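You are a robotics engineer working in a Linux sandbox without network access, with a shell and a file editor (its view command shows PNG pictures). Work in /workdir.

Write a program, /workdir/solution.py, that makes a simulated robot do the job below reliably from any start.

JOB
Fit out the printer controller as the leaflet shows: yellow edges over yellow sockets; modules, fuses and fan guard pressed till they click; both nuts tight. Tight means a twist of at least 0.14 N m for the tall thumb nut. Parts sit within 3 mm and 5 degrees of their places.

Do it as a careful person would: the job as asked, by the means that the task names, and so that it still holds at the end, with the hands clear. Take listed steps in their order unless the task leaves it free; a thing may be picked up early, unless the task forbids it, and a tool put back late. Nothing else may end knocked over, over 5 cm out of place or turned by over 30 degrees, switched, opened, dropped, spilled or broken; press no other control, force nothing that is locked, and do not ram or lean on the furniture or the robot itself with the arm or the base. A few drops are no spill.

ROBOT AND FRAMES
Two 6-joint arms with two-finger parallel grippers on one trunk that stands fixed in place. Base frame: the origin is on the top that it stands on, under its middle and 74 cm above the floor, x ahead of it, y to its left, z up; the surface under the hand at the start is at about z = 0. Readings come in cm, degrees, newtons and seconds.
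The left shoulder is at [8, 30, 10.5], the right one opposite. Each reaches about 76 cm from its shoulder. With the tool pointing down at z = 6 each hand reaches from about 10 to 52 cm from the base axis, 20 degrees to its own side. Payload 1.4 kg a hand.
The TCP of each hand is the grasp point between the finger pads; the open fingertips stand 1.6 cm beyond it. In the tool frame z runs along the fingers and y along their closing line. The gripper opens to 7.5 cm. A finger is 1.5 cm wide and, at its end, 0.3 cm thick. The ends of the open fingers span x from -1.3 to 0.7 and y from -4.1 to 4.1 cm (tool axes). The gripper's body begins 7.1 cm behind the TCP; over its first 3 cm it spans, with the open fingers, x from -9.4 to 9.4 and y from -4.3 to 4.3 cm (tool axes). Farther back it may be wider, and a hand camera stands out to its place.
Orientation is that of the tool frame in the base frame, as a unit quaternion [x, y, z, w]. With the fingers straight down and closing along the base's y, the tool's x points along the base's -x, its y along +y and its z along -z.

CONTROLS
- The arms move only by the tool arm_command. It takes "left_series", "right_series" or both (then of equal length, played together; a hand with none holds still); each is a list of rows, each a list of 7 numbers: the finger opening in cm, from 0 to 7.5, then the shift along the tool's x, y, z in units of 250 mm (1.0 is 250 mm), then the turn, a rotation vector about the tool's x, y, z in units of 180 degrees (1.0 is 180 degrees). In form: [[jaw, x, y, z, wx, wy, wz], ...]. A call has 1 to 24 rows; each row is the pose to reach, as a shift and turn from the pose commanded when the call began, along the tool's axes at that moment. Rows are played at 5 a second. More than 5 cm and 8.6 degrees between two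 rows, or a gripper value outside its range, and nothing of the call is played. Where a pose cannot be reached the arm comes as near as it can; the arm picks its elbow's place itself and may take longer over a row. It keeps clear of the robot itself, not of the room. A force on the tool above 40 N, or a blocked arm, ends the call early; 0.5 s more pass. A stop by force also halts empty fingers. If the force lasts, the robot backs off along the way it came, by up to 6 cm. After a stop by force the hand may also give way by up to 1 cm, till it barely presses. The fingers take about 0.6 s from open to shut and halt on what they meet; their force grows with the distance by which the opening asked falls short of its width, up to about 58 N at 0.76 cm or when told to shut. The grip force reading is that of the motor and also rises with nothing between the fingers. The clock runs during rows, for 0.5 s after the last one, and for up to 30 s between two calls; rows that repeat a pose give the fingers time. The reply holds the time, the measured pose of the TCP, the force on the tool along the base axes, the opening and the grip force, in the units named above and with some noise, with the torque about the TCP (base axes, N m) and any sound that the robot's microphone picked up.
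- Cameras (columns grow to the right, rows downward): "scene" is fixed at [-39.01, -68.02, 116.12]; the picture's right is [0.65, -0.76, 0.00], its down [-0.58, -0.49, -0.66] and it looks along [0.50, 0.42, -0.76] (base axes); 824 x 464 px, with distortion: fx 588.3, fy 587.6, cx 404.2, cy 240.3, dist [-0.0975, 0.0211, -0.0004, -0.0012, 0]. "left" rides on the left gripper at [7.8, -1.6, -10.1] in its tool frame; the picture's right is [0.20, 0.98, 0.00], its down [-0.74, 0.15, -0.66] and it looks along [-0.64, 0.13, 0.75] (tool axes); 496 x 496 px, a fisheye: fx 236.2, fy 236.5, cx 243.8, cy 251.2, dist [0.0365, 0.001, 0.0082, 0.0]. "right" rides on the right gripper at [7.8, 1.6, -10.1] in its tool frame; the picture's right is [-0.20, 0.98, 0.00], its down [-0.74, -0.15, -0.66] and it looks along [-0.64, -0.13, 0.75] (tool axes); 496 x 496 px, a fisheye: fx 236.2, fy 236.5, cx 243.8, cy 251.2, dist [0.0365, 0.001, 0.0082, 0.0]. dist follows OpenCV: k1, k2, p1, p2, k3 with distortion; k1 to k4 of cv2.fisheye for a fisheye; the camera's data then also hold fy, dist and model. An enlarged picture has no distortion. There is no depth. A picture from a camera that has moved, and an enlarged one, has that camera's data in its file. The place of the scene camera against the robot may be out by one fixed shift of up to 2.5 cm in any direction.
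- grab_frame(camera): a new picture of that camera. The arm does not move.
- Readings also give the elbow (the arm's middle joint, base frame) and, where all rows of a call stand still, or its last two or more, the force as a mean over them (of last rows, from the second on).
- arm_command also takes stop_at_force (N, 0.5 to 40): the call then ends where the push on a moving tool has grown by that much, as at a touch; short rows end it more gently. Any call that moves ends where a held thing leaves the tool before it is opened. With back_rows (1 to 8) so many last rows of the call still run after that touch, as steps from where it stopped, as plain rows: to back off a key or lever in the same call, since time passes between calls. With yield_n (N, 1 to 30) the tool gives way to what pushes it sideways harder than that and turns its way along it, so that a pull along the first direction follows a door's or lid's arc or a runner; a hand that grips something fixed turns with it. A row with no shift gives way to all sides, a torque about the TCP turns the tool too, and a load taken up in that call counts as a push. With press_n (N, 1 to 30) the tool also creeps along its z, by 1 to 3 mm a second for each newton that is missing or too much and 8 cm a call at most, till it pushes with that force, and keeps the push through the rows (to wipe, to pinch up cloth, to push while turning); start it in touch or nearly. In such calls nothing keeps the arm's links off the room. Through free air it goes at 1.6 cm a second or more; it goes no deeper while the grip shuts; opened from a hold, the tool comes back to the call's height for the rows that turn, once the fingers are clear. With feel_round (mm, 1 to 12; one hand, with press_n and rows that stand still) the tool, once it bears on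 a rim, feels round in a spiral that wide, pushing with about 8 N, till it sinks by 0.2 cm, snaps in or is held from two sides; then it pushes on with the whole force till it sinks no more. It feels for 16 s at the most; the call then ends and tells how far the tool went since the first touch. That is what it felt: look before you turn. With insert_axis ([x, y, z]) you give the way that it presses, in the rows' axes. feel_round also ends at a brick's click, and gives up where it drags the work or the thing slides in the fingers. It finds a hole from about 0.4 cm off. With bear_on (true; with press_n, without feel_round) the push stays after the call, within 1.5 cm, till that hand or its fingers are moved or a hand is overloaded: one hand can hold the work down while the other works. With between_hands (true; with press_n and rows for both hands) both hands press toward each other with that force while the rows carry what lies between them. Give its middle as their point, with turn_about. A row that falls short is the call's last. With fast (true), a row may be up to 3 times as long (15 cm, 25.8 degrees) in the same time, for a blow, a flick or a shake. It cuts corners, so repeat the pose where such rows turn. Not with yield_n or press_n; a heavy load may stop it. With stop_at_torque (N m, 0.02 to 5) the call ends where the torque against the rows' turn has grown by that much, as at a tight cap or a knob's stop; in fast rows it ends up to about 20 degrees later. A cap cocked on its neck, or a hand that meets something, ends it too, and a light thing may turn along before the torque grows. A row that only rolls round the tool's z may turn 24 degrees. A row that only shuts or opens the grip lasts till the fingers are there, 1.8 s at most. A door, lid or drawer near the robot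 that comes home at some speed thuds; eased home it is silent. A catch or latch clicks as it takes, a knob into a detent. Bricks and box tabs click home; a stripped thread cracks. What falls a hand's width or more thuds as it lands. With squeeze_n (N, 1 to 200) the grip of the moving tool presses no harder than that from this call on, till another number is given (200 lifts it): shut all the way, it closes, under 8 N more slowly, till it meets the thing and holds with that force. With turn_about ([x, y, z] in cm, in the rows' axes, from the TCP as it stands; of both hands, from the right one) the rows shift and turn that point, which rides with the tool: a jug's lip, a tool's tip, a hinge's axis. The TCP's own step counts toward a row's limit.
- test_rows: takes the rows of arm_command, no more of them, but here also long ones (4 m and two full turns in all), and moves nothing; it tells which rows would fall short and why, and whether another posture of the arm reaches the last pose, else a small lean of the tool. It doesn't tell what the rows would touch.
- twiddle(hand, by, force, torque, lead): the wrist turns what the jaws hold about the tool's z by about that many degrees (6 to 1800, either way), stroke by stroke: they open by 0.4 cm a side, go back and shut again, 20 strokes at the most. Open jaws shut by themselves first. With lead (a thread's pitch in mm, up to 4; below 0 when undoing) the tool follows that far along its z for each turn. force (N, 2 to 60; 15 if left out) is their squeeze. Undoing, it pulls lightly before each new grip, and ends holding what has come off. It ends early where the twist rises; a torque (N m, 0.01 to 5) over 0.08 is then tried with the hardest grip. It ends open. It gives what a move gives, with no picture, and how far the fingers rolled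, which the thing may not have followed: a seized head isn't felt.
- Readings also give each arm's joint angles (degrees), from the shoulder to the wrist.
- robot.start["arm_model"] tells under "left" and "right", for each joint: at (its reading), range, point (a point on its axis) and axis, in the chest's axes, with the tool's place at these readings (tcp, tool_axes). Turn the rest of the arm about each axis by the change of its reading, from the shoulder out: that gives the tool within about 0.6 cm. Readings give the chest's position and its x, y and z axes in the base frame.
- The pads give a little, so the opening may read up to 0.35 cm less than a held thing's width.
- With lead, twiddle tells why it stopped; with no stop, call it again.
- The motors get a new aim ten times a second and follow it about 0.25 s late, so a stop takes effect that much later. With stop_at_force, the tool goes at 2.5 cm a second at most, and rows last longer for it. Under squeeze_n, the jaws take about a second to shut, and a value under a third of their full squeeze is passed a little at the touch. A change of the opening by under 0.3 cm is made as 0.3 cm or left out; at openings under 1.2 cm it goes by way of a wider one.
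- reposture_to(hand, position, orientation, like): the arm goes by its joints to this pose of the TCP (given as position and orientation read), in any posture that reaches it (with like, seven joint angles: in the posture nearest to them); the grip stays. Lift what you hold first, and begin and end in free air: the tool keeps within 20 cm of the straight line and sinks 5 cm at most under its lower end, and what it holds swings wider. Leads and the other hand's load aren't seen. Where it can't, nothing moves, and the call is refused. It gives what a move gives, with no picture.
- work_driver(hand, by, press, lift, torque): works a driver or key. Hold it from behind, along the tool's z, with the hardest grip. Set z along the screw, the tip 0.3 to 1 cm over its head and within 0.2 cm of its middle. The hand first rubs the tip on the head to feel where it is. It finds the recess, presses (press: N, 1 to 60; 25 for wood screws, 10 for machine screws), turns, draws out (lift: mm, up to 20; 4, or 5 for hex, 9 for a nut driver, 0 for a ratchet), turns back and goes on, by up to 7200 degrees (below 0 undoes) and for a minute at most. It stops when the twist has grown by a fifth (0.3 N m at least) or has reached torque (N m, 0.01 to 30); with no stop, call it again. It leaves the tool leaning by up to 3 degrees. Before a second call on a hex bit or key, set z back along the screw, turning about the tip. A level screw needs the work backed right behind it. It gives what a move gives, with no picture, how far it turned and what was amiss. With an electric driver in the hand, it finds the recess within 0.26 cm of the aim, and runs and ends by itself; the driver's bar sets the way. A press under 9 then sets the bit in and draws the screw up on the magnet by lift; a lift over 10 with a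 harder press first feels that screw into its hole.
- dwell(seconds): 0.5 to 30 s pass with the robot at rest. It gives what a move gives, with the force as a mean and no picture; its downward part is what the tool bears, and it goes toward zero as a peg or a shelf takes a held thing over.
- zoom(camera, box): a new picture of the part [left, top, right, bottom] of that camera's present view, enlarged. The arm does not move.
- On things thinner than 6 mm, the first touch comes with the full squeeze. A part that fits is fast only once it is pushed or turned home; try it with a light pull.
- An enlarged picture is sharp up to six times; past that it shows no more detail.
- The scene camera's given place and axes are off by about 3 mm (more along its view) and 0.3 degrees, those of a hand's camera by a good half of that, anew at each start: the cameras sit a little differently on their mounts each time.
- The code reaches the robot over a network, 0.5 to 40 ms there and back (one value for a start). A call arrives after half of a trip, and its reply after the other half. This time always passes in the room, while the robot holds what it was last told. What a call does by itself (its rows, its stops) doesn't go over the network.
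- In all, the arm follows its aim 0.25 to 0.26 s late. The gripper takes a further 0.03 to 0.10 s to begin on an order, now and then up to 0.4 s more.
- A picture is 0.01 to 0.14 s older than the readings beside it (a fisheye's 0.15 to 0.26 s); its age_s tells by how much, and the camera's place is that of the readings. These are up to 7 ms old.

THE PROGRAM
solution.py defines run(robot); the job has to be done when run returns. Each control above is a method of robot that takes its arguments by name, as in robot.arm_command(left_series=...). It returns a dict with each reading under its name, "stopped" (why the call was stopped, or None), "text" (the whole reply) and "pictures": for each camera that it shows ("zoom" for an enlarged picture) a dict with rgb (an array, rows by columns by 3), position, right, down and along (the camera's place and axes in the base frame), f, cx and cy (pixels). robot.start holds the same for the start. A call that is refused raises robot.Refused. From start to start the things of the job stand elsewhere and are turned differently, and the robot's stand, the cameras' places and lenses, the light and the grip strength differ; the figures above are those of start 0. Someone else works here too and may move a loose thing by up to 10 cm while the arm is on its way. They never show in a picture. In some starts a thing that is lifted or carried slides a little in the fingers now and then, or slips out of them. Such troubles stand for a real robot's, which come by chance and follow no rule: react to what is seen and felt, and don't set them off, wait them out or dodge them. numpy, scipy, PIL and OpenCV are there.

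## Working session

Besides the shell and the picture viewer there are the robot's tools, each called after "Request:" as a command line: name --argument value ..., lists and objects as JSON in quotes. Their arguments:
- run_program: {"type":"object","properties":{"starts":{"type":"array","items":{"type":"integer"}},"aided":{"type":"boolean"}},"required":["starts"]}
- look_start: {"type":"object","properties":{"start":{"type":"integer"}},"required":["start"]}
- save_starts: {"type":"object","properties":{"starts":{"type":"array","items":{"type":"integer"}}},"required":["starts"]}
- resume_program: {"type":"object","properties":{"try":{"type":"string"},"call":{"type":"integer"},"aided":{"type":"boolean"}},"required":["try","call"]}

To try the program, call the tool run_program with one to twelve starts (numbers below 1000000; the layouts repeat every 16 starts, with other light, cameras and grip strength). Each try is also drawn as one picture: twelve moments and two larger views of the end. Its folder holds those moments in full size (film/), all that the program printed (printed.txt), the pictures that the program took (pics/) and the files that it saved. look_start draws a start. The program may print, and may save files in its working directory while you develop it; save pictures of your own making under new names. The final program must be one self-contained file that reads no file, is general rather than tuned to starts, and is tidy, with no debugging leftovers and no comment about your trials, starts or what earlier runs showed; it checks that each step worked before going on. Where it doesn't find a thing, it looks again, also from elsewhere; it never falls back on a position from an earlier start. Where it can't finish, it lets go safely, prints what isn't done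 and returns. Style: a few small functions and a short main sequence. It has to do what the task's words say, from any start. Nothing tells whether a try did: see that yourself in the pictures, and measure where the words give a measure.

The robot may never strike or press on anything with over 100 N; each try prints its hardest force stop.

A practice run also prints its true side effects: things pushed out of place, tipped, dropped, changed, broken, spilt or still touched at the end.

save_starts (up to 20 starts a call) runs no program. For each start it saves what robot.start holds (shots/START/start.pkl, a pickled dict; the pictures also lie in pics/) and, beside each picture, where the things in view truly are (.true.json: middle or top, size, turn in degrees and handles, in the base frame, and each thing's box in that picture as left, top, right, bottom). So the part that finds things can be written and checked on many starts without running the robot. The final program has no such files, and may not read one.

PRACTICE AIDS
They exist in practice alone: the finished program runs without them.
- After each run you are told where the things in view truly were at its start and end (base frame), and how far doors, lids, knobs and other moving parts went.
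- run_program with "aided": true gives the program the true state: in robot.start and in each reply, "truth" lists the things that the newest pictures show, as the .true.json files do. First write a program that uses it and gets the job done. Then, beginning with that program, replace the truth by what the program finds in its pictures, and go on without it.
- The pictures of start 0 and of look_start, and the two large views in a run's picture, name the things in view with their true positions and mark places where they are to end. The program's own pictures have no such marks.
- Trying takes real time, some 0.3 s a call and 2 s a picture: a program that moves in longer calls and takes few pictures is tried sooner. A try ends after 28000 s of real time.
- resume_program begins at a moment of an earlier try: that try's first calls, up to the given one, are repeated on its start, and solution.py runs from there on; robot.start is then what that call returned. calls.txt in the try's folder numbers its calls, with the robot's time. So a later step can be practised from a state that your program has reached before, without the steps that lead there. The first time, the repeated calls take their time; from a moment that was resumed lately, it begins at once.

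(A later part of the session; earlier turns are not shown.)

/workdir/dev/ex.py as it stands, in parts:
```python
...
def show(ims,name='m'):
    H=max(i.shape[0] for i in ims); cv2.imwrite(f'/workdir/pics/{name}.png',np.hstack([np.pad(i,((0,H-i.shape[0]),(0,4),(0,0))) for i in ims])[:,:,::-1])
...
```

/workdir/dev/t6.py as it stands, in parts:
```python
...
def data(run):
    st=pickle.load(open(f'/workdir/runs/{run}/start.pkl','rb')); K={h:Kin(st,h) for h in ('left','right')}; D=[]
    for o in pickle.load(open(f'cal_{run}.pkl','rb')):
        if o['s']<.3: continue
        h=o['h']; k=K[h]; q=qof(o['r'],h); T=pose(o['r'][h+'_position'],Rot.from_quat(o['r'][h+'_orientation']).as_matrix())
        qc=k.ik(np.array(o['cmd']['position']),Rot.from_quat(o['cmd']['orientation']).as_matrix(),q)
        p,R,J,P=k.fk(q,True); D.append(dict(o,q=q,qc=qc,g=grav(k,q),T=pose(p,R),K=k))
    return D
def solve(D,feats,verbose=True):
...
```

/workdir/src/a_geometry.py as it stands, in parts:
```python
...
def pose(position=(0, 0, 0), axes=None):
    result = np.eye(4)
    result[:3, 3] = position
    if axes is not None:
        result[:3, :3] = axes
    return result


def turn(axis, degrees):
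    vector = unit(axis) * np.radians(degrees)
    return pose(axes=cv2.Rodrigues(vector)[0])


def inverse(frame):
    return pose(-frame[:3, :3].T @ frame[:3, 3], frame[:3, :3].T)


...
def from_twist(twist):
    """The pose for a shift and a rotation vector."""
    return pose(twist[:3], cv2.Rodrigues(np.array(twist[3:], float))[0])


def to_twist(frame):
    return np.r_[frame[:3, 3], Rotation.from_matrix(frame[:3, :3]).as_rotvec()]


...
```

```bash
cd /workdir/dev; cat > t7.py <<'E'
from t6 import *
def adj(T):
    R=T[:3,:3]; p=T[:3,3]; S=np.array([[0,-p[2],p[1]],[p[2],0,-p[0]],[-p[1],p[0],0]]); return np.block([[R,S@R],[np.zeros((3,3)),R]])
def lin(D,feats,links=0,verbose=1,fixB=None):
    nf=len(feats); n=6*nf+6+36*links; x=np.zeros(3+2*n); x[:3]=[28.5,-1,0] if fixB is None else fixB
    W=np.array([1/.03]*3+[1/.002]*3)
    pr=np.r_[[1/.15]*3,[1/.003]*3,np.full(6*nf,1/.04),np.tile([1/.1]*3+[1/.01]*3,6*links)]; pr=np.r_[np.full(3,1e-3 if fixB is None else 1e4),pr,pr]; x0=x.copy()
    for it in range(5):
        A=[];b=[]; B=pose([x[0],x[1],0])@turn(Z,x[2])
        for d in D:
            o=3+(n if d['h']=='right' else 0); y=x[o:o+n]; F=[f(d) for f in feats]; K=d['K']
            dq=sum(F[i]*y[6+6*i:12+6*i] for i in range(nf)); q=d['q']+dq; T=np.eye(4); cols=[]; lc=[]
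            for j in range(6):
                if links:
                    Fj=T@pose(K.pt[j]); lc.append(adj(Fj)); T=Fj@from_twist(y[6+6*nf+6*j:12+6*nf+6*j])@pose(-K.pt[j])
                cols.append(adj(T@pose(K.pt[j]))@np.r_[0,0,0,K.ax[j]]); T=T@pose(K.pt[j])@turn(K.ax[j],np.degrees(q[j]-K.q0[j]))@pose(-K.pt[j])
            C=T@pose(K.p0,K.R0)@inverse(d['T'])@d['cam']@from_twist(y[:6]); cols=np.array(cols).T
            e=to_twist(inverse(C@d['M'])@B); Jw=np.zeros((6,len(x))); Jw[:,o:o+n]=np.hstack([adj(C)]+[cols*f for f in F]+lc)
            J=adj(inverse(B))@Jw; J[:,:3]=-np.array([[1,0,0,0,0,0],[0,1,0,0,0,0],[0,0,0,0,0,.01745]]).T
            d['dq']=np.degrees(dq+np.linalg.solve(adj(inverse(B))@cols,e)); d['fit']=np.degrees(dq)
            w=W/np.sqrt(1+np.mean((e*W)**2)/9) if it>1 else W; A.append(J*w[:,None]); b.append(e*w)
            d['e']=e
        A=np.vstack(A); b=np.concatenate(b); x=x+np.linalg.solve(A.T@A+np.diag(pr**2),A.T@b+pr**2*(x0-x))
    E=np.array([d['e'] for d in D]); print(nf,links,'B',x[:3],'mm/deg',np.median(abs(E),0)*1.48*[10,10,10,57,57,57])
    if verbose:
        for o in (3,3+n): print(' mount',x[o:o+3],np.degrees(x[o+3:o+6]),*np.degrees(x[o+6:o+6+6*nf]).reshape(-1,6))
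    return x
one=lambda d:np.ones(6); G=lambda d:d['g']; Q=lambda d:d['q']-d['K'].q0; S=lambda d:np.sin(d['q']); Cc=lambda d:np.cos(d['q']); L=lambda d:np.sign(d['qc']-d['q']); SG=lambda d:np.tanh(d['g']/.05)
if __name__=='__main__':
  for run in ('008_start0','008_start16','008_start32'):
    D=data(run); print(run)
    lin(D,[one]); lin(D,[one],1,0); lin(D,[one,G,Q],0,0); lin(D,[one,G,SG,L]); lin(D,[one,G,SG,L,S,Cc],1,0)
  lin(D,[one,G,SG,L],0,0)
  im=np.full((720,1500,3),255,np.uint8)
  for r,f in enumerate((G,Q,lambda d:d['qc']-d['q'])):
    for j in range(6):
        v=np.array([f(d)[j] for d in D]); cv2.rectangle(im,(j*250,r*240),(j*250+248,r*240+238),(0,0,0)); cv2.line(im,(j*250+125,r*240),(j*250+125,r*240+238),(200,200,200))
        for d,a in zip(D,v):
            m=np.median([e['dq'][j] for e in D if e['h']==d['h']])
            cv2.circle(im,(int(j*250+125+115*a/(abs(v).max()+1e-9)),int(r*240+120-np.clip((d['dq'][j]-m)*60,-115,115))),3,(255,0,0) if d['h']=='left' else (0,0,255),-1)
  show([im])
E
time python3 t7.py
```

```text
008_start0
1 0 B [28.07 -0.45 -1.74] mm/deg [1.58 2.06 0.95 0.61 0.4  0.39]
 mount [-0.07  0.26 -0.2 ] [-0.13  0.16  0.22] [ 2.59  0.48  0.01  0.08  2.78 -4.1 ]
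 mount [-0.05 -0.13 -0.16] [-0.05 -0.09 -0.04] [-1.81  0.25  1.01  3.67  0.46  2.64]
1 1 B [28.6  -0.49 -0.39] mm/deg [0.68 1.22 0.44 0.21 0.2  0.27]
3 0 B [28.24 -0.23 -1.45] mm/deg [1.44 1.96 1.22 0.46 0.5  0.38]
4 0 B [28.41 -0.24 -1.25] mm/deg [1.52 2.22 1.29 0.48 0.52 0.36]
 mount [-0.04  0.18 -0.13] [-0.12  0.15  0.2 ] [ 2.03  0.22 -0.55  0.07  2.84 -4.14] [ 0.    0.01  0.14  0.17 -0.69  0.  ] [ 0.    0.22 -0.55  0.12  0.13  0.08] [ 0.    0.06  0.   -0.04 -0.04 -0.12]
 mount [-0.14 -0.17 -0.01] [ 0.05 -0.06  0.01] [-1.55  1.8  -0.76 -1.27  0.52  2.38] [ 0.   -0.07  0.19  0.7   0.57  0.  ] [ 0.   -0.08 -0.76  4.62 -0.11  0.06] [-0.15 -0.07 -0.02 -0.13 -0.05  0.07]
6 1 B [28.43 -0.77 -0.76] mm/deg [0.69 0.88 0.44 0.13 0.13 0.2 ]
008_start16
1 0 B [28.04 -0.41 -1.75] mm/deg [1.37 2.04 1.02 0.6  0.32 0.39]
 mount [-0.01 -0.16  0.02] [-0.14  0.14  0.15] [ 2.61  0.35  0.09  0.03  2.74 -4.  ]
 mount [-0.05 -0.02 -0.01] [-0.13 -0.15 -0.1 ] [-1.74  0.35  0.93  3.71  0.57  2.38]
1 1 B [28.7  -0.29 -0.18] mm/deg [0.98 1.21 0.61 0.23 0.25 0.23]
3 0 B [28.23 -0.2  -1.45] mm/deg [1.67 1.91 1.17 0.56 0.38 0.38]
4 0 B [28.34 -0.19 -1.3 ] mm/deg [1.56 1.78 1.14 0.41 0.49 0.34]
 mount [-0.   -0.2   0.03] [-0.13  0.13  0.15] [ 2.07  0.08  0.08 -0.07  2.78 -4.06] [ 0.    0.03 -0.03  0.3  -1.31 -0.  ] [ 0.    0.08  0.08 -0.04  0.17 -0.05] [ 0.   -0.07 -0.02 -0.03 -0.05 -0.12]
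 mount [-0.1  -0.13  0.07] [-0.1  -0.04  0.02] [-1.53  2.25 -2.47 -0.45  0.57  2.06] [ 0.   -0.12  0.74 -1.12  1.59 -0.01] [ 0.   -0.01 -2.47  5.22 -0.45 -0.14] [-0.01 -0.   -0.04  0.01 -0.23 -0.01]
6 1 B [28.54 -0.41 -0.48] mm/deg [0.89 0.85 0.54 0.2  0.16 0.24]
008_start32
1 0 B [28.14 -0.41 -1.73] mm/deg [1.6  1.68 1.32 0.57 0.33 0.42]
 mount [-0.    0.08  0.05] [-0.2   0.01  0.04] [ 2.55  0.35  0.13  0.02  2.69 -4.27]
 mount [ 0.05 -0.11 -0.05] [-0.11 -0.04 -0.04] [-1.63  0.42  1.    3.5   0.58  2.42]
1 1 B [29.   -0.33  0.22] mm/deg [0.9  1.7  0.61 0.22 0.31 0.31]
3 0 B [28.37 -0.22 -1.37] mm/deg [1.39 1.8  1.27 0.46 0.51 0.44]
4 0 B [28.73 -0.03 -0.76] mm/deg [1.48 2.69 1.84 0.52 0.56 0.41]
 mount [0.   0.02 0.08] [-0.18  0.01  0.04] [ 1.5   0.19 -0.09  0.01  2.72 -4.34] [ 0.    0.01  0.01  0.17 -1.37  0.04] [ 0.    0.19 -0.09  0.01  0.2   0.73] [ 0.03 -0.03 -0.   -0.04 -0.04 -0.1 ]
 mount [-0.15 -0.1  -0.11] [ 0.07 -0.08  0.  ] [-0.84  3.62 -1.85 -1.03  0.61  2.  ] [ 0.   -0.33  0.37 -1.17  1.85 -0.  ] [ 0.    1.12 -1.85  5.   -0.46 -0.01] [ 0.16  0.   -0.25 -0.44 -0.07  0.16]
6 1 B [28.8  -0.64 -0.26] mm/deg [0.73 0.89 0.58 0.26 0.23 0.24]
4 0 B [28.73 -0.03 -0.76] mm/deg [1.48 2.69 1.84 0.52 0.56 0.41]
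real	0m7.190s
user	0m6.458s
sys	0m0.144s
```

View /workdir/pics/m.png

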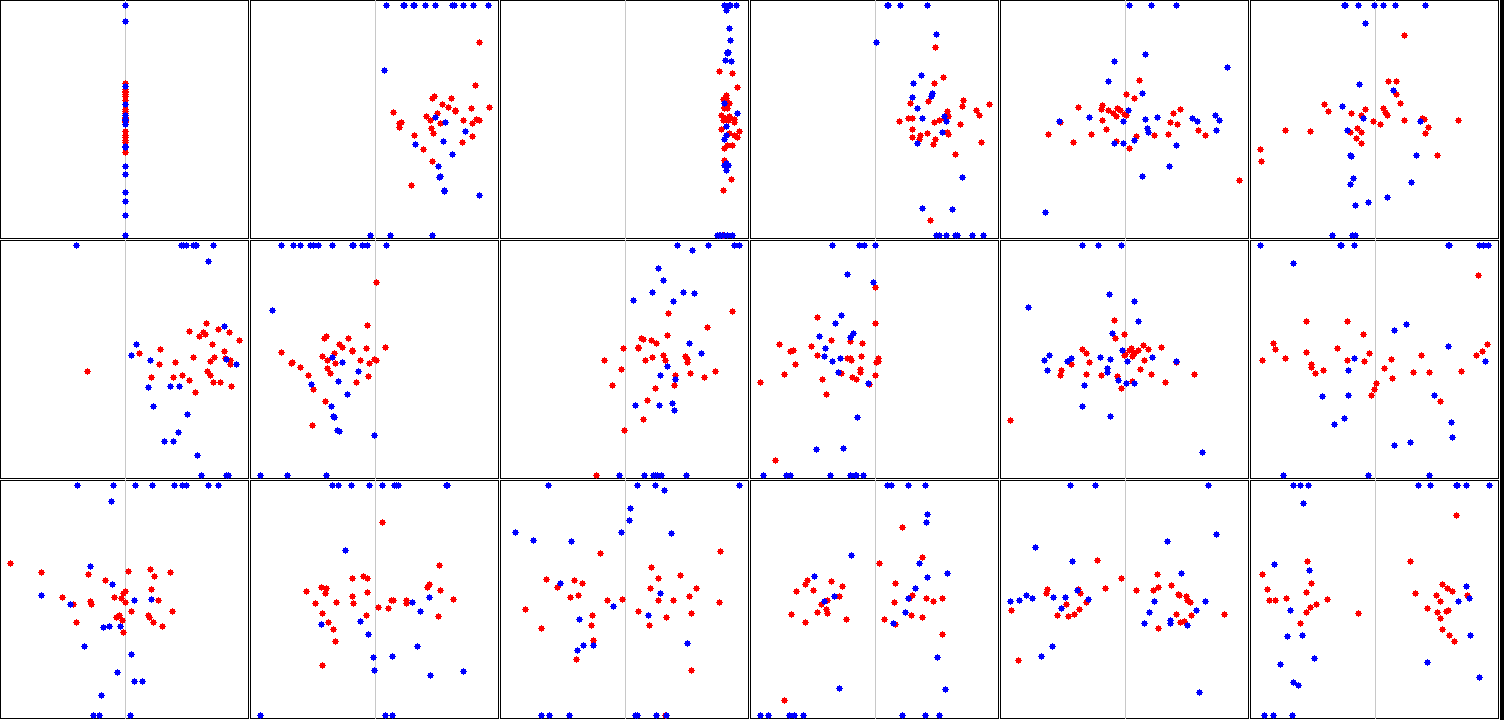

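```bash
cd /workdir; ls; ls src dev runs; cat src/a_geometry.py src/b_solids.py
```

```text
dev
pics
runs
shots
solution.py
src
start0
dev:
__pycache__
ba.py
board0.pkl
board1.pkl
cal_008_start0.pkl
cal_008_start16.pkl
cal_008_start32.pkl
driver1.pkl
ex.py
fan1.pkl
fuse1.pkl
guard1.pkl
lid1.pkl
mont.py
nut1.pkl
pm.py
radio1.pkl
relay1.pkl
t1.py
t2.py
t3.py
t4.py
t5.py
t6.py
t7.py

runs:
002_start0
003_start0
004_start0
005_start0
006_start0
008_start0
008_start16
008_start32

src:
a_geometry.py
b_solids.py
import itertools

import cv2
import numpy as np
from scipy.spatial.transform import Rotation

# ---------------------------------------------------------------- poses (4 x 4, lengths in cm)

X, Y, Z = np.eye(3)


def pose(position=(0, 0, 0), axes=None):
    result = np.eye(4)
    result[:3, 3] = position
    if axes is not None:
        result[:3, :3] = axes
    return result


def turn(axis, degrees):
    vector = unit(axis) * np.radians(degrees)
    return pose(axes=cv2.Rodrigues(vector)[0])


def inverse(frame):
    return pose(-frame[:3, :3].T @ frame[:3, 3], frame[:3, :3].T)


def moved(frame, points):
    return np.asarray(points, float) @ frame[:3, :3].T + frame[:3, 3]


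def shifted(frame, offset):
    return pose(offset) @ frame


def unit(vector):
    vector = np.asarray(vector, float)
    return vector / np.maximum(np.linalg.norm(vector, axis=-1, keepdims=True), 1e-12)


def from_twist(twist):
    """The pose for a shift and a rotation vector."""
    return pose(twist[:3], cv2.Rodrigues(np.array(twist[3:], float))[0])


def to_twist(frame):
    return np.r_[frame[:3, 3], Rotation.from_matrix(frame[:3, :3]).as_rotvec()]


def apart(first, second):
    """Distance in cm and angle in degrees between two poses."""
    twist = to_twist(inverse(first) @ second)
    return np.linalg.norm(twist[:3]), np.degrees(np.linalg.norm(twist[3:]))


def between(first, second, share):
    return first @ from_twist(share * to_twist(inverse(first) @ second))


def angle_between(first, second):
    return np.degrees(np.arccos(np.clip(unit(first) @ unit(second), -1, 1)))


def frame_along(z_axis, x_hint, position=(0, 0, 0)):
    z_axis = unit(z_axis)
    y_axis = unit(np.cross(z_axis, x_hint))
    return pose(position, np.column_stack([np.cross(y_axis, z_axis), y_axis, z_axis]))
# ---------------------------------------------------------------- shapes made of convex solids

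COLOURS = ("blue", "red", "green", "yellow", "dark", "grey", "light", "board", "teal", "mat", "wood", "pink")
NOTHING = -1


def prism(outline, low, high, colour):
    """A solid as its lower ring, its upper ring (both anticlockwise) and its colour."""
    outline = np.asarray(outline, float)
    rings = [np.column_stack([outline, np.full(len(outline), z)]) for z in (low, high)]
    return rings[0], rings[1], colour


def box(x, y, length, width, low, high, colour, corner=0.0):
    signs = np.array([(1, 1), (-1, 1), (-1, -1), (1, -1)])
    outline = signs * (length / 2 - corner, width / 2 - corner) + (x, y)
    if corner:
        angles = np.radians(np.arange(4)[:, None] * 90 + np.linspace(0, 90, 5))
        outline = outline[:, None] + corner * np.stack([np.cos(angles), np.sin(angles)], -1)
    return prism(outline.reshape(-1, 2), low, high, colour)


def rod(x, y, diameter, low, high, colour, sides=16):
    angles = np.arange(sides) * 2 * np.pi / sides
    return prism((x, y) + diameter / 2 * np.column_stack([np.cos(angles), np.sin(angles)]), low, high, colour)


class Shape:
    """Convex solids that can be hit by rays, with points spaced along their edges."""

    def __init__(self, solids, spacing=0.12):
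        self.solids = solids
        normals, offsets, self.first_face, corners, edges = [], [], [], [], []
        for index, (low, high, _) in enumerate(solids):
            n, face, corner = len(low), len(normals), len(corners)
            self.first_face.append(face)
            cap = unit(np.cross(low[1] - low[0], low[-1] - low[0]))
            normals += [*unit(np.cross(np.roll(low, -1, 0) - low, high - low)), -cap, cap]
            offsets += [*low, low[0], high[0]]
            corners += [*low, *high]
            for i in range(n):
                j = (i + 1) % n
                edges += [(corner + i, corner + j, face + i, face + n, index),
                          (corner + n + i, corner + n + j, face + i, face + n + 1, index),
                          (corner + j, corner + n + j, face + i, face + j, index)]
        self.normals, self.corners, edges = np.array(normals), np.array(corners), np.array(edges)
        self.offsets = (self.normals * np.array(offsets)).sum(1)
        self.colours = np.array([COLOURS.index(solid[2]) for solid in solids])
        self.centre = (self.corners.min(0) + self.corners.max(0)) / 2
        self.radius = np.linalg.norm(self.corners - self.centre, axis=1).max()
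        lengths = np.linalg.norm(self.corners[edges[:, 1]] - self.corners[edges[:, 0]], axis=1)
        counts = np.where(lengths > 0.3 * spacing, np.maximum(1, np.round(lengths / spacing)), 0).astype(int)
        self.edges = np.repeat(edges, counts, axis=0)
        self.shares = np.concatenate([(np.arange(count) + 0.5) / max(count, 1) for count in counts])[:, None]
        start, end = self.corners[self.edges[:, 0]], self.corners[self.edges[:, 1]]
        self.points, self.tangents = start + self.shares * (end - start), unit(end - start)
        self.sharp = (self.normals[self.edges[:, 2]] * self.normals[self.edges[:, 3]]).sum(1) < 0.6

    def cast(self, eye, rays):
        """For rays from one point: how many ray lengths away each hits, and the colour that it hits."""
        slopes = self.normals.astype(np.float32) @ rays.T.astype(np.float32)
        slopes[slopes == 0] = 1e-9
        steps = (self.offsets - self.normals @ eye).astype(np.float32)[:, None] / slopes
        enter, leave = np.where(slopes < 0, steps, -np.inf), np.where(slopes > 0, steps, np.inf)
        spans = list(zip(self.first_face, self.first_face[1:] + [None]))
        enter = np.array([enter[first:last].max(0) for first, last in spans])
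        leave = np.array([leave[first:last].min(0) for first, last in spans])
        enter[(enter > leave) | (enter < 0)] = np.inf
        depth = enter.min(0)
        return depth, np.where(np.isfinite(depth), self.colours[enter.argmin(0)], NOTHING)

    def facing_edges(self, eye):
        """Indices of the edge points that make a line as seen from the eye, unless something hides them."""
        front = self.normals @ eye > self.offsets
        one, other = front[self.edges[:, 2]], front[self.edges[:, 3]]
        return np.flatnonzero((one != other) | (one & other & self.sharp))
```

```bash
cd /workdir; cat dev/ex.py; cat dev/pm.py; cat dev/ba.py
```

```text
import numpy as np, pickle, time, os
from scipy.spatial.transform import Rotation as Rot
np.set_printoptions(precision=3,suppress=True,linewidth=200)
CAMP={'left':np.array([7.8,-1.6,-10.1]),'right':np.array([7.8,1.6,-10.1])}
def Rdown(yaw=0,tilt=0,side=0):
    # yaw about base z; tilt>0 points tool outward (+x), side about x
    return Rot.from_euler('z',yaw,degrees=True).as_matrix()@Rot.from_euler('y',-tilt,degrees=True).as_matrix()@Rot.from_euler('x',side,degrees=True).as_matrix()@np.diag([-1.,1,-1])
def proj(pic,P):
    d=np.asarray(P)-pic['position']; c=np.array([d@pic['right'],d@pic['down'],d@pic['along']])
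    r=np.hypot(c[0],c[1]); th=np.arctan2(r,c[2]); k=[0.0365,0.001,0.0082]
    td=th*(1+k[0]*th**2+k[1]*th**4+k[2]*th**6)
    return np.array([243.8+236.2*td*c[0]/r,251.2+236.5*td*c[1]/r])
class X:
    def __init__(s,robot):
        s.r=robot; s.log=[]; s.last=robot.start; s.t0=time.time()
    def call(s,name,**k):
        t=time.time()
        try: r=getattr(s.r,name)(**k)
        except s.r.Refused as e:
            print('REFUSED',name,e); return None
        d={a:b for a,b in r.items() if a!='pictures'}
        d['pics']={c:{a:b for a,b in p.items() if a!='rgb'} for c,p in r.get('pictures',{}).items()}
        s.log.append((name,k,d,time.time()-t))
        if 'left_position' in r: s.last=r
        return r
    def go(s,h,p,R):
        r=s.call('reposture_to',hand=h,position=[float(v) for v in p],orientation=[float(v) for v in Rot.from_matrix(R).as_quat()])
        if r: print(len(s.log),'go',h,np.array(p),'->',r[h+'_position'],r[h+'_joint angles'],r['t'],r['stopped'],round(s.log[-1][3],2))
        return r
    def zoom(s,h,P,z):
        T=Rot.from_quat(s.last[h+'_orientation']).as_matrix(); sg=1 if h=='left' else -1
        pic=dict(position=np.array(s.last[h+'_position'])+T@CAMP[h],right=T@[.2*sg,.98,0],down=T@[-.74,.15*sg,-.66],along=T@[-.64,.13*sg,.75])
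        u=proj(pic,P); w=248/z
        r=s.call('zoom',camera=h,box=[int(u[0]-w),int(u[1]-w),int(u[0]+w),int(u[1]+w)])
        if r: print(len(s.log),'zoom',u,r['text'][:12],round(s.log[-1][3],2))
        return r
    def save(s):
        pickle.dump(s.log,open('log.pkl','wb')); print('real',time.time()-s.t0, os.getcwd())
class Kin:
    def __init__(s,start,h):
        m=start['arm_model'][h]; idx=[0,1,3,4,5,6]; c=np.array([0,0,10.5])
        s.q0=np.radians(np.array(m['at'])[idx]); s.lim=np.radians(np.array(m['range'])[idx])
        s.pt=np.array(m['point'])[idx]+c; ax=np.array(m['axis'])[idx]; s.ax=ax/np.linalg.norm(ax,axis=1)[:,None]
        s.p0=np.array(m['tcp'])+c; s.R0=Rot.from_matrix(np.array(m['tool_axes']).T).as_matrix()
    def fk(s,q,jac=False):
        R=np.eye(3); t=np.zeros(3); A=[];P=[]
        for i in range(6):
            A.append(R@s.ax[i]); P.append(R@s.pt[i]+t)
            Ri=Rot.from_rotvec(s.ax[i]*(q[i]-s.q0[i])).as_matrix()
            t=t+R@(s.pt[i]-Ri@s.pt[i]); R=R@Ri
        p=R@s.p0+t; R=R@s.R0
        if not jac: return p,R
        A=np.array(A);P=np.array(P)
        return p,R,np.vstack([np.cross(A,p-P).T,A.T]),P
    def ik(s,p,R,q=None):
        q=s.q0.copy() if q is None else q.copy()
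        for it in range(100):
            pp,RR,J,_=s.fk(q,True)
            e=np.r_[p-pp,20*Rot.from_matrix(R@RR.T).as_rotvec()]; J[3:]*=20
            if np.linalg.norm(e)<1e-3: return q
            dq=np.linalg.solve(J.T@J+1.0*np.eye(6),J.T@e); dq*=min(1,.4/abs(dq).max())
            q=np.clip(q+dq,s.lim[:,0],s.lim[:,1])
        return None
def qof(r,h): return np.radians(np.array(r[h+'_joint angles'])[[0,1,3,4,5,6]])
def cam_axes(h):
    sg=1 if h=='left' else -1
    return Rot.from_matrix(np.array([[.2*sg,.98,0],[-.74,.15*sg,-.66],[-.64,.13*sg,.75]]).T).as_matrix()
def look_pose(K,h,cam,target,off=10,minz=4,pref=None):
    """tool pose with the camera at cam looking at target (target 'off' degrees above picture centre)"""
    cam=np.array(cam,float); d=np.array(target)-cam; d/=np.linalg.norm(d)
    dt=cam_axes(h)@[0,-np.sin(np.radians(off)),np.cos(np.radians(off))]
    R0=Rot.align_vectors([d],[dt])[0].as_matrix(); best=None
    for a in range(0,360,10):
        R=Rot.from_rotvec(d*np.radians(a)).as_matrix()@R0; p=cam-R@CAMP[h]
        pts=np.array([[0,4,1.6],[0,-4,1.6],[-9.4,4.3,-7.1],[-9.4,-4.3,-7.1],[9.4,4.3,-7.1],[9.4,-4.3,-7.1],[-9,0,-24]])@R.T+p
        if pts[:,2].min()<minz or pts[:,0].max()>55: continue
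        q=K.ik(p,R)
        if q is None: continue
        m=np.minimum(q-K.lim[:,0],K.lim[:,1]-q).min()
        if m<0.05: continue
        c=np.abs(q-K.q0).sum() if pref is None else -R[:,2]@pref
        if best is None or c<best[0]: best=(c,p,R)
    return None if best is None else best[1:]
import json, cv2
def load(path):
    p=json.load(open(path[:-4]+'.json')); p={k:(np.array(v) if isinstance(v,list) else v) for k,v in p.items()}
    p['rgb']=cv2.imread(path)[:,:,::-1].copy(); return p
def pinproj(p,P):
    d=np.asarray(P,float)-p['position']; z=d@p['along']
    return np.stack([p['cx']+p['f']*(d@p['right'])/z,p['cy']+p['f']*(d@p['down'])/z],-1)
def rectify(p,o,u,v,ur,vr,s=40,grid=1,gamma=.6):
    U,V=np.meshgrid(np.arange(ur[0],ur[1],1/s),np.arange(vr[0],vr[1],1/s))
    px=pinproj(p,o+U[...,None]*u+V[...,None]*v).astype(np.float32)
    im=cv2.remap(p['rgb'],px[...,0],px[...,1],cv2.INTER_CUBIC); im=(255*(im/255)**gamma).astype(np.uint8)
    if grid:
        for a in np.arange(np.ceil(ur[0]),ur[1],grid):
            x=int(round((a-ur[0])*s)); im[::3,x]=(255,255,0); cv2.putText(im,'%g'%a,(x+2,12),0,.4,(255,0,0))
        for a in np.arange(np.ceil(vr[0]),vr[1],grid):
            y=int(round((a-vr[0])*s)); im[y,::3]=(255,255,0); cv2.putText(im,'%g'%a,(2,y-2),0,.4,(255,0,0))
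    return im
def show(ims,name='m'):
    H=max(i.shape[0] for i in ims); cv2.imwrite(f'/workdir/pics/{name}.png',np.hstack([np.pad(i,((0,H-i.shape[0]),(0,4),(0,0))) for i in ims])[:,:,::-1])
def look(x,K,h,target,az,el,dist,zooms,off=12,minz=3):
    d=np.array([np.cos(np.radians(el))*np.cos(np.radians(az)),np.cos(np.radians(el))*np.sin(np.radians(az)),np.sin(np.radians(el))])
    r=look_pose(K[h],h,np.array(target)+dist*d,target,off=off,minz=minz)
    if r is None: print('no pose',target,az,el); return
    if x.go(h,*r) is None: return
    x.call('dwell',seconds=0.5)
    for z in zooms: x.zoom(h,target,z)
# parametric models for measuring
import sys; sys.path.insert(0,'/workdir/dev')
for f in ('a_geometry','b_solids'): exec(open(f'/workdir/src/{f}.py').read())
from types import SimpleNamespace as NS
def header(p,x,y,L,col):
    return [box(x,y,L,p.sw,p.zp,p.zs,col), box(x,y,L-p.wall2x,p.sw-p.wall2,p.zs,p.zs+.002,'dark')]
def outline(x,y,L,W,z,t):
    return [box(x,y,L+t,W+t,z,z+.002,'light'),box(x,y,L-t,W-t,z,z+.004,'board')]
BOARD=dict(PL=15.8,PW=23.6,zpl=.4,TL=11.4,TW=16.4,zr=1.7,rim=.3,zp=1.3,zs=2.15,sw=.5,wall2=.26,wall2x=.26,xd=2.6,pitch=3.6,rd=.645,Ld=2.28,
  xr=-2.4,rr=.5,Lry=1.78,Lrb=1.27,xm=-2.6,ym=-1.9,rm=1.0,Lm=2.05,xg=-3.6,xf=-1.0,yf=-5.5,fw=.72,fl=2.0,zf=2.1,fsw=.3,fsl=1.6,ys=9.1,bl=2.05,bw=1.9,zb=1.65,ds=.55,zst=3.1,
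  xc=4.2,dc=.63,zc=2.1,oL=2.4,oW=2.8,ot=.05,xch=-.2,zch=1.42,c1L=1.0,c1W=1.2,c2L=.8,c2W=1.0,sx=7.1,sy=11.0,oxr=-2.4,oxm=-2.6,oym=-1.9)
def board(p):
    s=[box(0,0,p.PL,p.PW,0,p.zpl,'dark',.6),box(0,0,10,15,p.zpl,p.zp,'board')]
    for g in (1,-1):
        s+=[box(g*(p.TL-p.rim)/2,0,p.rim,p.TW,p.zpl,p.zr,'light'),box(0,g*(p.TW-p.rim)/2,p.TL,p.rim,p.zpl,p.zr,'light'),
            box(0,g*(p.TW/2+p.bw/2),p.bl,p.bw,p.zpl,p.zb,'light',.2),rod(0,g*p.ys,p.ds,p.zb,p.zst,'grey')]
    for k in (1.5,.5,-.5,-1.5):
        s+=header(p,p.xd,k*p.pitch+p.rd,p.Ld,'yellow')+header(p,p.xd,k*p.pitch-p.rd,p.Ld,'dark')+outline(p.xd,k*p.pitch,p.oL,p.oW,p.zp,p.ot)
    for k in (1.5,.5):
        s+=header(p,p.xr,k*p.pitch+p.rr,p.Lry,'yellow')+header(p,p.xr,k*p.pitch-p.rr,p.Lrb,'dark')+outline(p.oxr,k*p.pitch,p.oL,p.oW,p.zp,p.ot)
    s+=header(p,p.xm,p.ym+p.rm,p.Lm,'yellow')+header(p,p.xm,p.ym-p.rm,p.Lm,'dark')+outline(p.oxm,p.oym,p.oL,p.oW,p.zp,p.ot)
    for x,c in ((p.xg,'green'),(p.xf,'red')):
        s+=[box(x,p.yf,p.fw,p.fl,p.zp,p.zf,c),box(x,p.yf,p.fsw,p.fsl,p.zf,p.zf+.002,'dark')]
    s+=[rod(p.xc,k*p.pitch,p.dc,p.zp,p.zc,'grey') for k in (-1,0,1)]
    s+=[box(p.xch,p.pitch,p.c1L,p.c1W,p.zp,p.zch,'dark'),box(p.xch,0,p.c2L,p.c2W,p.zp,p.zch,'dark')]
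    return s
def pins(p,n,y,col):
    return [box((k-(n-1)/2)*.254,y,p.pw,p.pw,0,p.zh,'yellow') for k in range(n)]+[box(0,y,n*.254+p.he,p.hw,p.zh,p.zb,col)]
DRIVER=dict(pw=.064,zh=.6,zb=.8,he=0,hw=.254,L=2.03,W=1.52,zt=.96,hl=1.4,hs=1.1,H=2.3,sl=2.0,sw=.2,sy=.66,sz=1.06)
def driver(p):
    return pins(p,8,.635,'yellow')+pins(p,8,-.635,'dark')+[box(0,0,p.L,p.W,p.zb,p.zt,'dark'),box(0,0,p.hl,p.hs,p.zt,p.H,'blue'),box(0,p.sy,p.sl,p.sw,p.zt,p.sz,'yellow')]
RELAY=dict(pw=.064,zh=.6,zb=.8,he=0,hw=.254,L=1.9,W=1.55,H=2.35,sl=1.85,sw=.25,sy=.66,sz=2.4)
def relay(p):
    return pins(p,6,.5,'yellow')+pins(p,4,-.5,'dark')+[box(0,0,p.L,p.W,p.zb,p.H,'grey'),box(0,p.sy,p.sl,p.sw,p.H,p.sz,'yellow')]
RADIO=dict(pw=.064,zh=.6,zb=.8,he=0,hw=.254,L=2.9,W=2.4,x=.35,zt=.96,cx=0,cl=1.5,cw=1.4,H=1.5,sl=1.8,sw=.22,sy=1.09,sz=1.06)
def radio(p):
    return pins(p,7,1,'yellow')+pins(p,7,-1,'dark')+[box(p.x,0,p.L,p.W,p.zb,p.zt,'blue'),box(p.cx,0,p.cl,p.cw,p.zt,p.H,'light'),box(0,p.sy,p.sl,p.sw,p.zt,p.sz,'yellow')]
FUSE=dict(bw=.52,bt=.065,by=.47,zb=.65,L=1.85,T=.42,zc=1.6,CL=1.9,CT=.5,H=1.88)
def fuse(p):
    return [box(0,g*p.by,p.bt,p.bw,0,p.zb,'light') for g in (1,-1)]+[box(0,0,p.T,p.L,p.zb,p.zc,'red'),box(0,0,p.CT,p.CL,p.zc,p.H,'red')]
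NUT=dict(d=1.2,zb=.45,D=1.88,H=3.8,h=.62)
def nut(p):
    return [rod(0,0,p.d,0,p.zb,'yellow',24),rod(0,0,p.D,p.zb,p.H,'dark',32),rod(0,0,p.h,-.002,0,'dark'),rod(0,0,p.h,p.H,p.H+.002,'dark')]
Q4=[(1,1),(1,-1),(-1,1),(-1,-1)]
GUARD=dict(L=4.2,H=.8,r=.35,h=.42,s=1.6,D=2.6,bt=.14,bp=.52)
def guard(p):
    return [box(0,0,p.L,p.L,0,p.H,'yellow',p.r),rod(0,0,p.D,p.H,p.H+.002,'dark',32)]+[rod(a*p.s,b*p.s,p.h,p.H,p.H+.002,'dark',12) for a,b in Q4]+[box(0,k*p.bp,2.6 if abs(k)<1 else 2.1,p.bt,p.H,p.H+.004,'yellow') for k in (-1.5,-.5,.5,1.5)]
FAN=dict(L=4.0,H=1.0,r=.35,h=.42,s=1.6,D=3.7,d=1.5,zd=1.003)
def fan(p):
    return [box(0,0,p.L,p.L,0,p.H,'dark',p.r),rod(0,0,p.D,p.H,p.H+.002,'dark',32),rod(0,0,p.d,p.H,p.H+.004,'light',24)]+[rod(a*p.s,b*p.s,p.h,p.H,p.H+.002,'dark',12) for a,b in Q4]
LID=dict(L=11.4,W=16.4,H=3.2,el=2.0,ew=2.0,eh=.7,ey=9.2,ed=.8,sl=4.8,r=.45,zs=4.6,D=3.6,pd=.37,s=1.6,zp=6.15,v0=4.2,vp=.7,vw=.24,vl=6.0)
def lid(p):
    s=[box(0,0,p.L,p.W,0,p.H,'light'),box(0,0,p.sl,p.sl,p.H,p.zs,'teal',p.r),rod(0,0,p.D,p.zs,p.zs+.002,'dark',32)]+[rod(a*p.s,b*p.s,p.pd,p.zs,p.zp,'teal',12) for a,b in Q4]
    for g in (1,-1):
        s+=[box(0,g*(p.W/2+p.ew/2),p.el,p.ew,0,p.eh,'light',.2),rod(0,g*p.ey,p.ed,p.eh,p.eh+.002,'dark')]+[box(0,g*(p.v0+k*p.vp),p.vl,p.vw,p.H,p.H+.002,'dark') for k in range(5)]
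    return s
from pm import *
from ex import load, show
import pickle
from scipy.ndimage import map_coordinates
class V:
    def __init__(s,p):
        s.rgb=p['rgb']; s.f=p['f']; s.c=np.array([p['cx'],p['cy']])
        s.T=pose(p['position'],Rotation.from_matrix(np.array([p['right'],p['down'],p['along']]).T).as_matrix()); s.g={}
    def proj(s,M,P):
        c=moved(M,P); return s.c+s.f*c[...,:2]/c[...,2:]
    def grad(s,sig):
        if sig not in s.g:
            im=cv2.GaussianBlur((s.rgb.astype(np.float32)/255)**.75,(0,0),sig)
            s.g[sig]=(cv2.Sobel(im,-1,1,0,ksize=1)*sig,cv2.Sobel(im,-1,0,1,ksize=1)*sig)
        return s.g[sig]
def visible(sh,v,M):
    eye=inverse(M)[:3,3]; i=sh.facing_edges(eye); uv=v.proj(M,sh.points[i]); H,W=v.rgb.shape[:2]
    i=i[(uv>4).all(1)&(uv<(W-5,H-5)).all(1)]
    r=sh.points[i]-eye; d,_=sh.cast(eye,r); return i[(1-d)*np.linalg.norm(r,axis=1)<.012]
def match(sh,v,M,R):
    i=visible(sh,v,M); uv=v.proj(M,sh.points[i]); t=unit(v.proj(M,sh.points[i]+.01*sh.tangents[i])-uv); n=t[:,::-1]*(1,-1)
    step=max(.5,R/8); ts=np.arange(-16,17)*step if R>2 else np.arange(-8,9)*step
    gx,gy=v.grad(.8 if R<=4 else 1.5 if R<12 else 2.5)
    q=(uv[:,None]+ts[None,:,None]*n[:,None]).astype(np.float32)
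    a=cv2.remap(gx,q[...,0],q[...,1],cv2.INTER_LINEAR); b=cv2.remap(gy,q[...,0],q[...,1],cv2.INTER_LINEAR)
    gn=np.linalg.norm(a*n[:,0,None,None]+b*n[:,1,None,None],axis=2); gt=np.linalg.norm(a*t[:,0,None,None]+b*t[:,1,None,None],axis=2)
    pk=np.zeros_like(gn); pk[:,1:-1]=(gn[:,1:-1]>=gn[:,:-2])&(gn[:,1:-1]>gn[:,2:])
    w=pk*(gn>2.5*gt)*gn**2/(gn**2+.06**2)*np.exp(-.5*(ts/R)**2); k=w.argmax(1).clip(1,len(ts)-2); r=np.arange(len(i))
    l,c,h=gn[r,k-1],gn[r,k],gn[r,k+1]; off=ts[k]+step*np.clip(.5*(l-h)/np.minimum(l-2*c+h,-1e-9),-.5,.5)
    return i,uv,n,off,w[r,k]**2/(w.sum(1)+.05)
def jac(sh,v,M,i,uv,n):
    C=pose(sh.centre)
    return np.array([((v.proj(M@C@from_twist(np.eye(6)[k]*1e-4)@inverse(C),sh.points[i])-uv)*n).sum(1)/1e-4 for k in range(6)]).T
def fit(sh,v,M,Rs=(16,12,8,6,4,3,2,1.5,1.5),pri=(1,1,1,.2,.2,.2)):
    C=pose(sh.centre)
    for R in Rs:
        i,uv,n,off,w=match(sh,v,M,R); J=jac(sh,v,M,i,uv,n); x=np.zeros(6)
        for _ in range(6):
            ww=w/(1+((off-J@x)/(R*.4))**2); x=np.linalg.solve((J.T*ww)@J+np.diag(R**2/np.square(pri)),(J.T*ww)@off)
        M=M@C@from_twist(x)@inverse(C)
    return M,float((w*(abs(off)<1)).mean())
def shiftsearch(sh,v,M,rad=60,sig=2.5):
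    i=visible(sh,v,M); uv=v.proj(M,sh.points[i]); t=unit(v.proj(M,sh.points[i]+.01*sh.tangents[i])-uv); n=t[:,::-1]*(1,-1)
    gx,gy=v.grad(sig); a=(gx*gx-gy*gy).sum(2); b=2*(gx*gy).sum(2); m=np.hypot(a,b)+.05**2; F=np.dstack([a/m,b/m])
    Tm=np.zeros_like(F); u=np.round(uv).astype(int); np.add.at(Tm,(u[:,1],u[:,0]),np.c_[n[:,0]**2-n[:,1]**2,2*n[:,0]*n[:,1]])
    S=cv2.matchTemplate(np.pad(F,((rad,rad),(rad,rad),(0,0))),Tm,cv2.TM_CCORR); y,x=np.unravel_index(S.argmax(),S.shape)
    c=moved(M,sh.points[i].mean(0)); return pose(np.r_[(np.array([x,y])-rad)/v.f*c[2],0])@M,S.max()/len(i)
def draw(sh,v,M,z=1,crop=None):
    im=cv2.resize((255*(v.rgb/255)**.7).astype(np.uint8),None,fx=z,fy=z,interpolation=cv2.INTER_CUBIC); uv=(v.proj(M,sh.points[visible(sh,v,M)])+.5)*z-.5
    for u in np.round(uv).astype(int): im[u[1],u[0]]=(255,0,255); im[u[1]+1,u[0]]=(255,255,255)
    if crop:
        c=((v.proj(M,sh.centre)+.5)*z).astype(int)+crop; im=np.pad(im,((crop,crop),(crop,crop),(0,0)))[c[1]-crop:c[1]+crop,c[0]-crop:c[0]+crop]
    return im
def bundle(build,P,views,Ms,fixed=(),Rs=(4,3,2,1.5,1.2,1,1),spacing=.1,sig=.1):
    keys=[k for k in P if k not in fixed]; P=dict(P); P0=dict(P)
    for R in Rs:
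        sh=Shape(build(NS(**P)),spacing); C=pose(sh.centre); dP=[]
        for k in keys:
            Q=dict(P); Q[k]+=1e-4; c=np.concatenate([np.r_[s[0],s[1]] for s in build(NS(**Q))])
            dP.append((c[sh.edges[:,0]]*(1-sh.shares)+c[sh.edges[:,1]]*sh.shares-sh.points)/1e-4)
        N=len(keys); rows=[]
        for j,(v,M) in enumerate(zip(views,Ms)):
            i,uv,n,off,w=match(sh,v,M,R); J=np.zeros((len(i),N+6*len(views))); J[:,N+6*j:N+6*j+6]=jac(sh,v,M,i,uv,n)
            for k in range(N): J[:,k]=((v.proj(M,sh.points[i]+1e-4*dP[k][i])-uv)*n).sum(1)/1e-4
            rows.append((J[w>.1],off[w>.1],w[w>.1]))
        J,off,w=[np.concatenate(a) for a in zip(*rows)]; x=np.zeros(J.shape[1]); L=np.r_[np.full(N,1/sig**2),np.full(6*len(views),1.)]
        x0=np.r_[[P0[k]-P[k] for k in keys],np.zeros(6*len(views))]
        for _ in range(4):
            ww=w/(1+((off-J@x)/(R*.5))**2); H=(J.T*ww)@J+np.diag(L); x=np.linalg.solve(H,(J.T*ww)@off+L*x0)
        for k,key in enumerate(keys): P[key]+=x[k]
        Ms=[M@C@from_twist(x[N+6*j:N+6*j+6])@inverse(C) for j,M in enumerate(Ms)]
    sd=np.sqrt(np.diag(np.linalg.inv(H)))[:N]
    print('rms',np.sqrt(np.average((off-J@x)**2,weights=ww)).round(2),' '.join('%s=%.3f%s'%(k,P[k],'?' if s>.01 else '') for k,s in zip(keys,sd)))
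    return P,Ms
```

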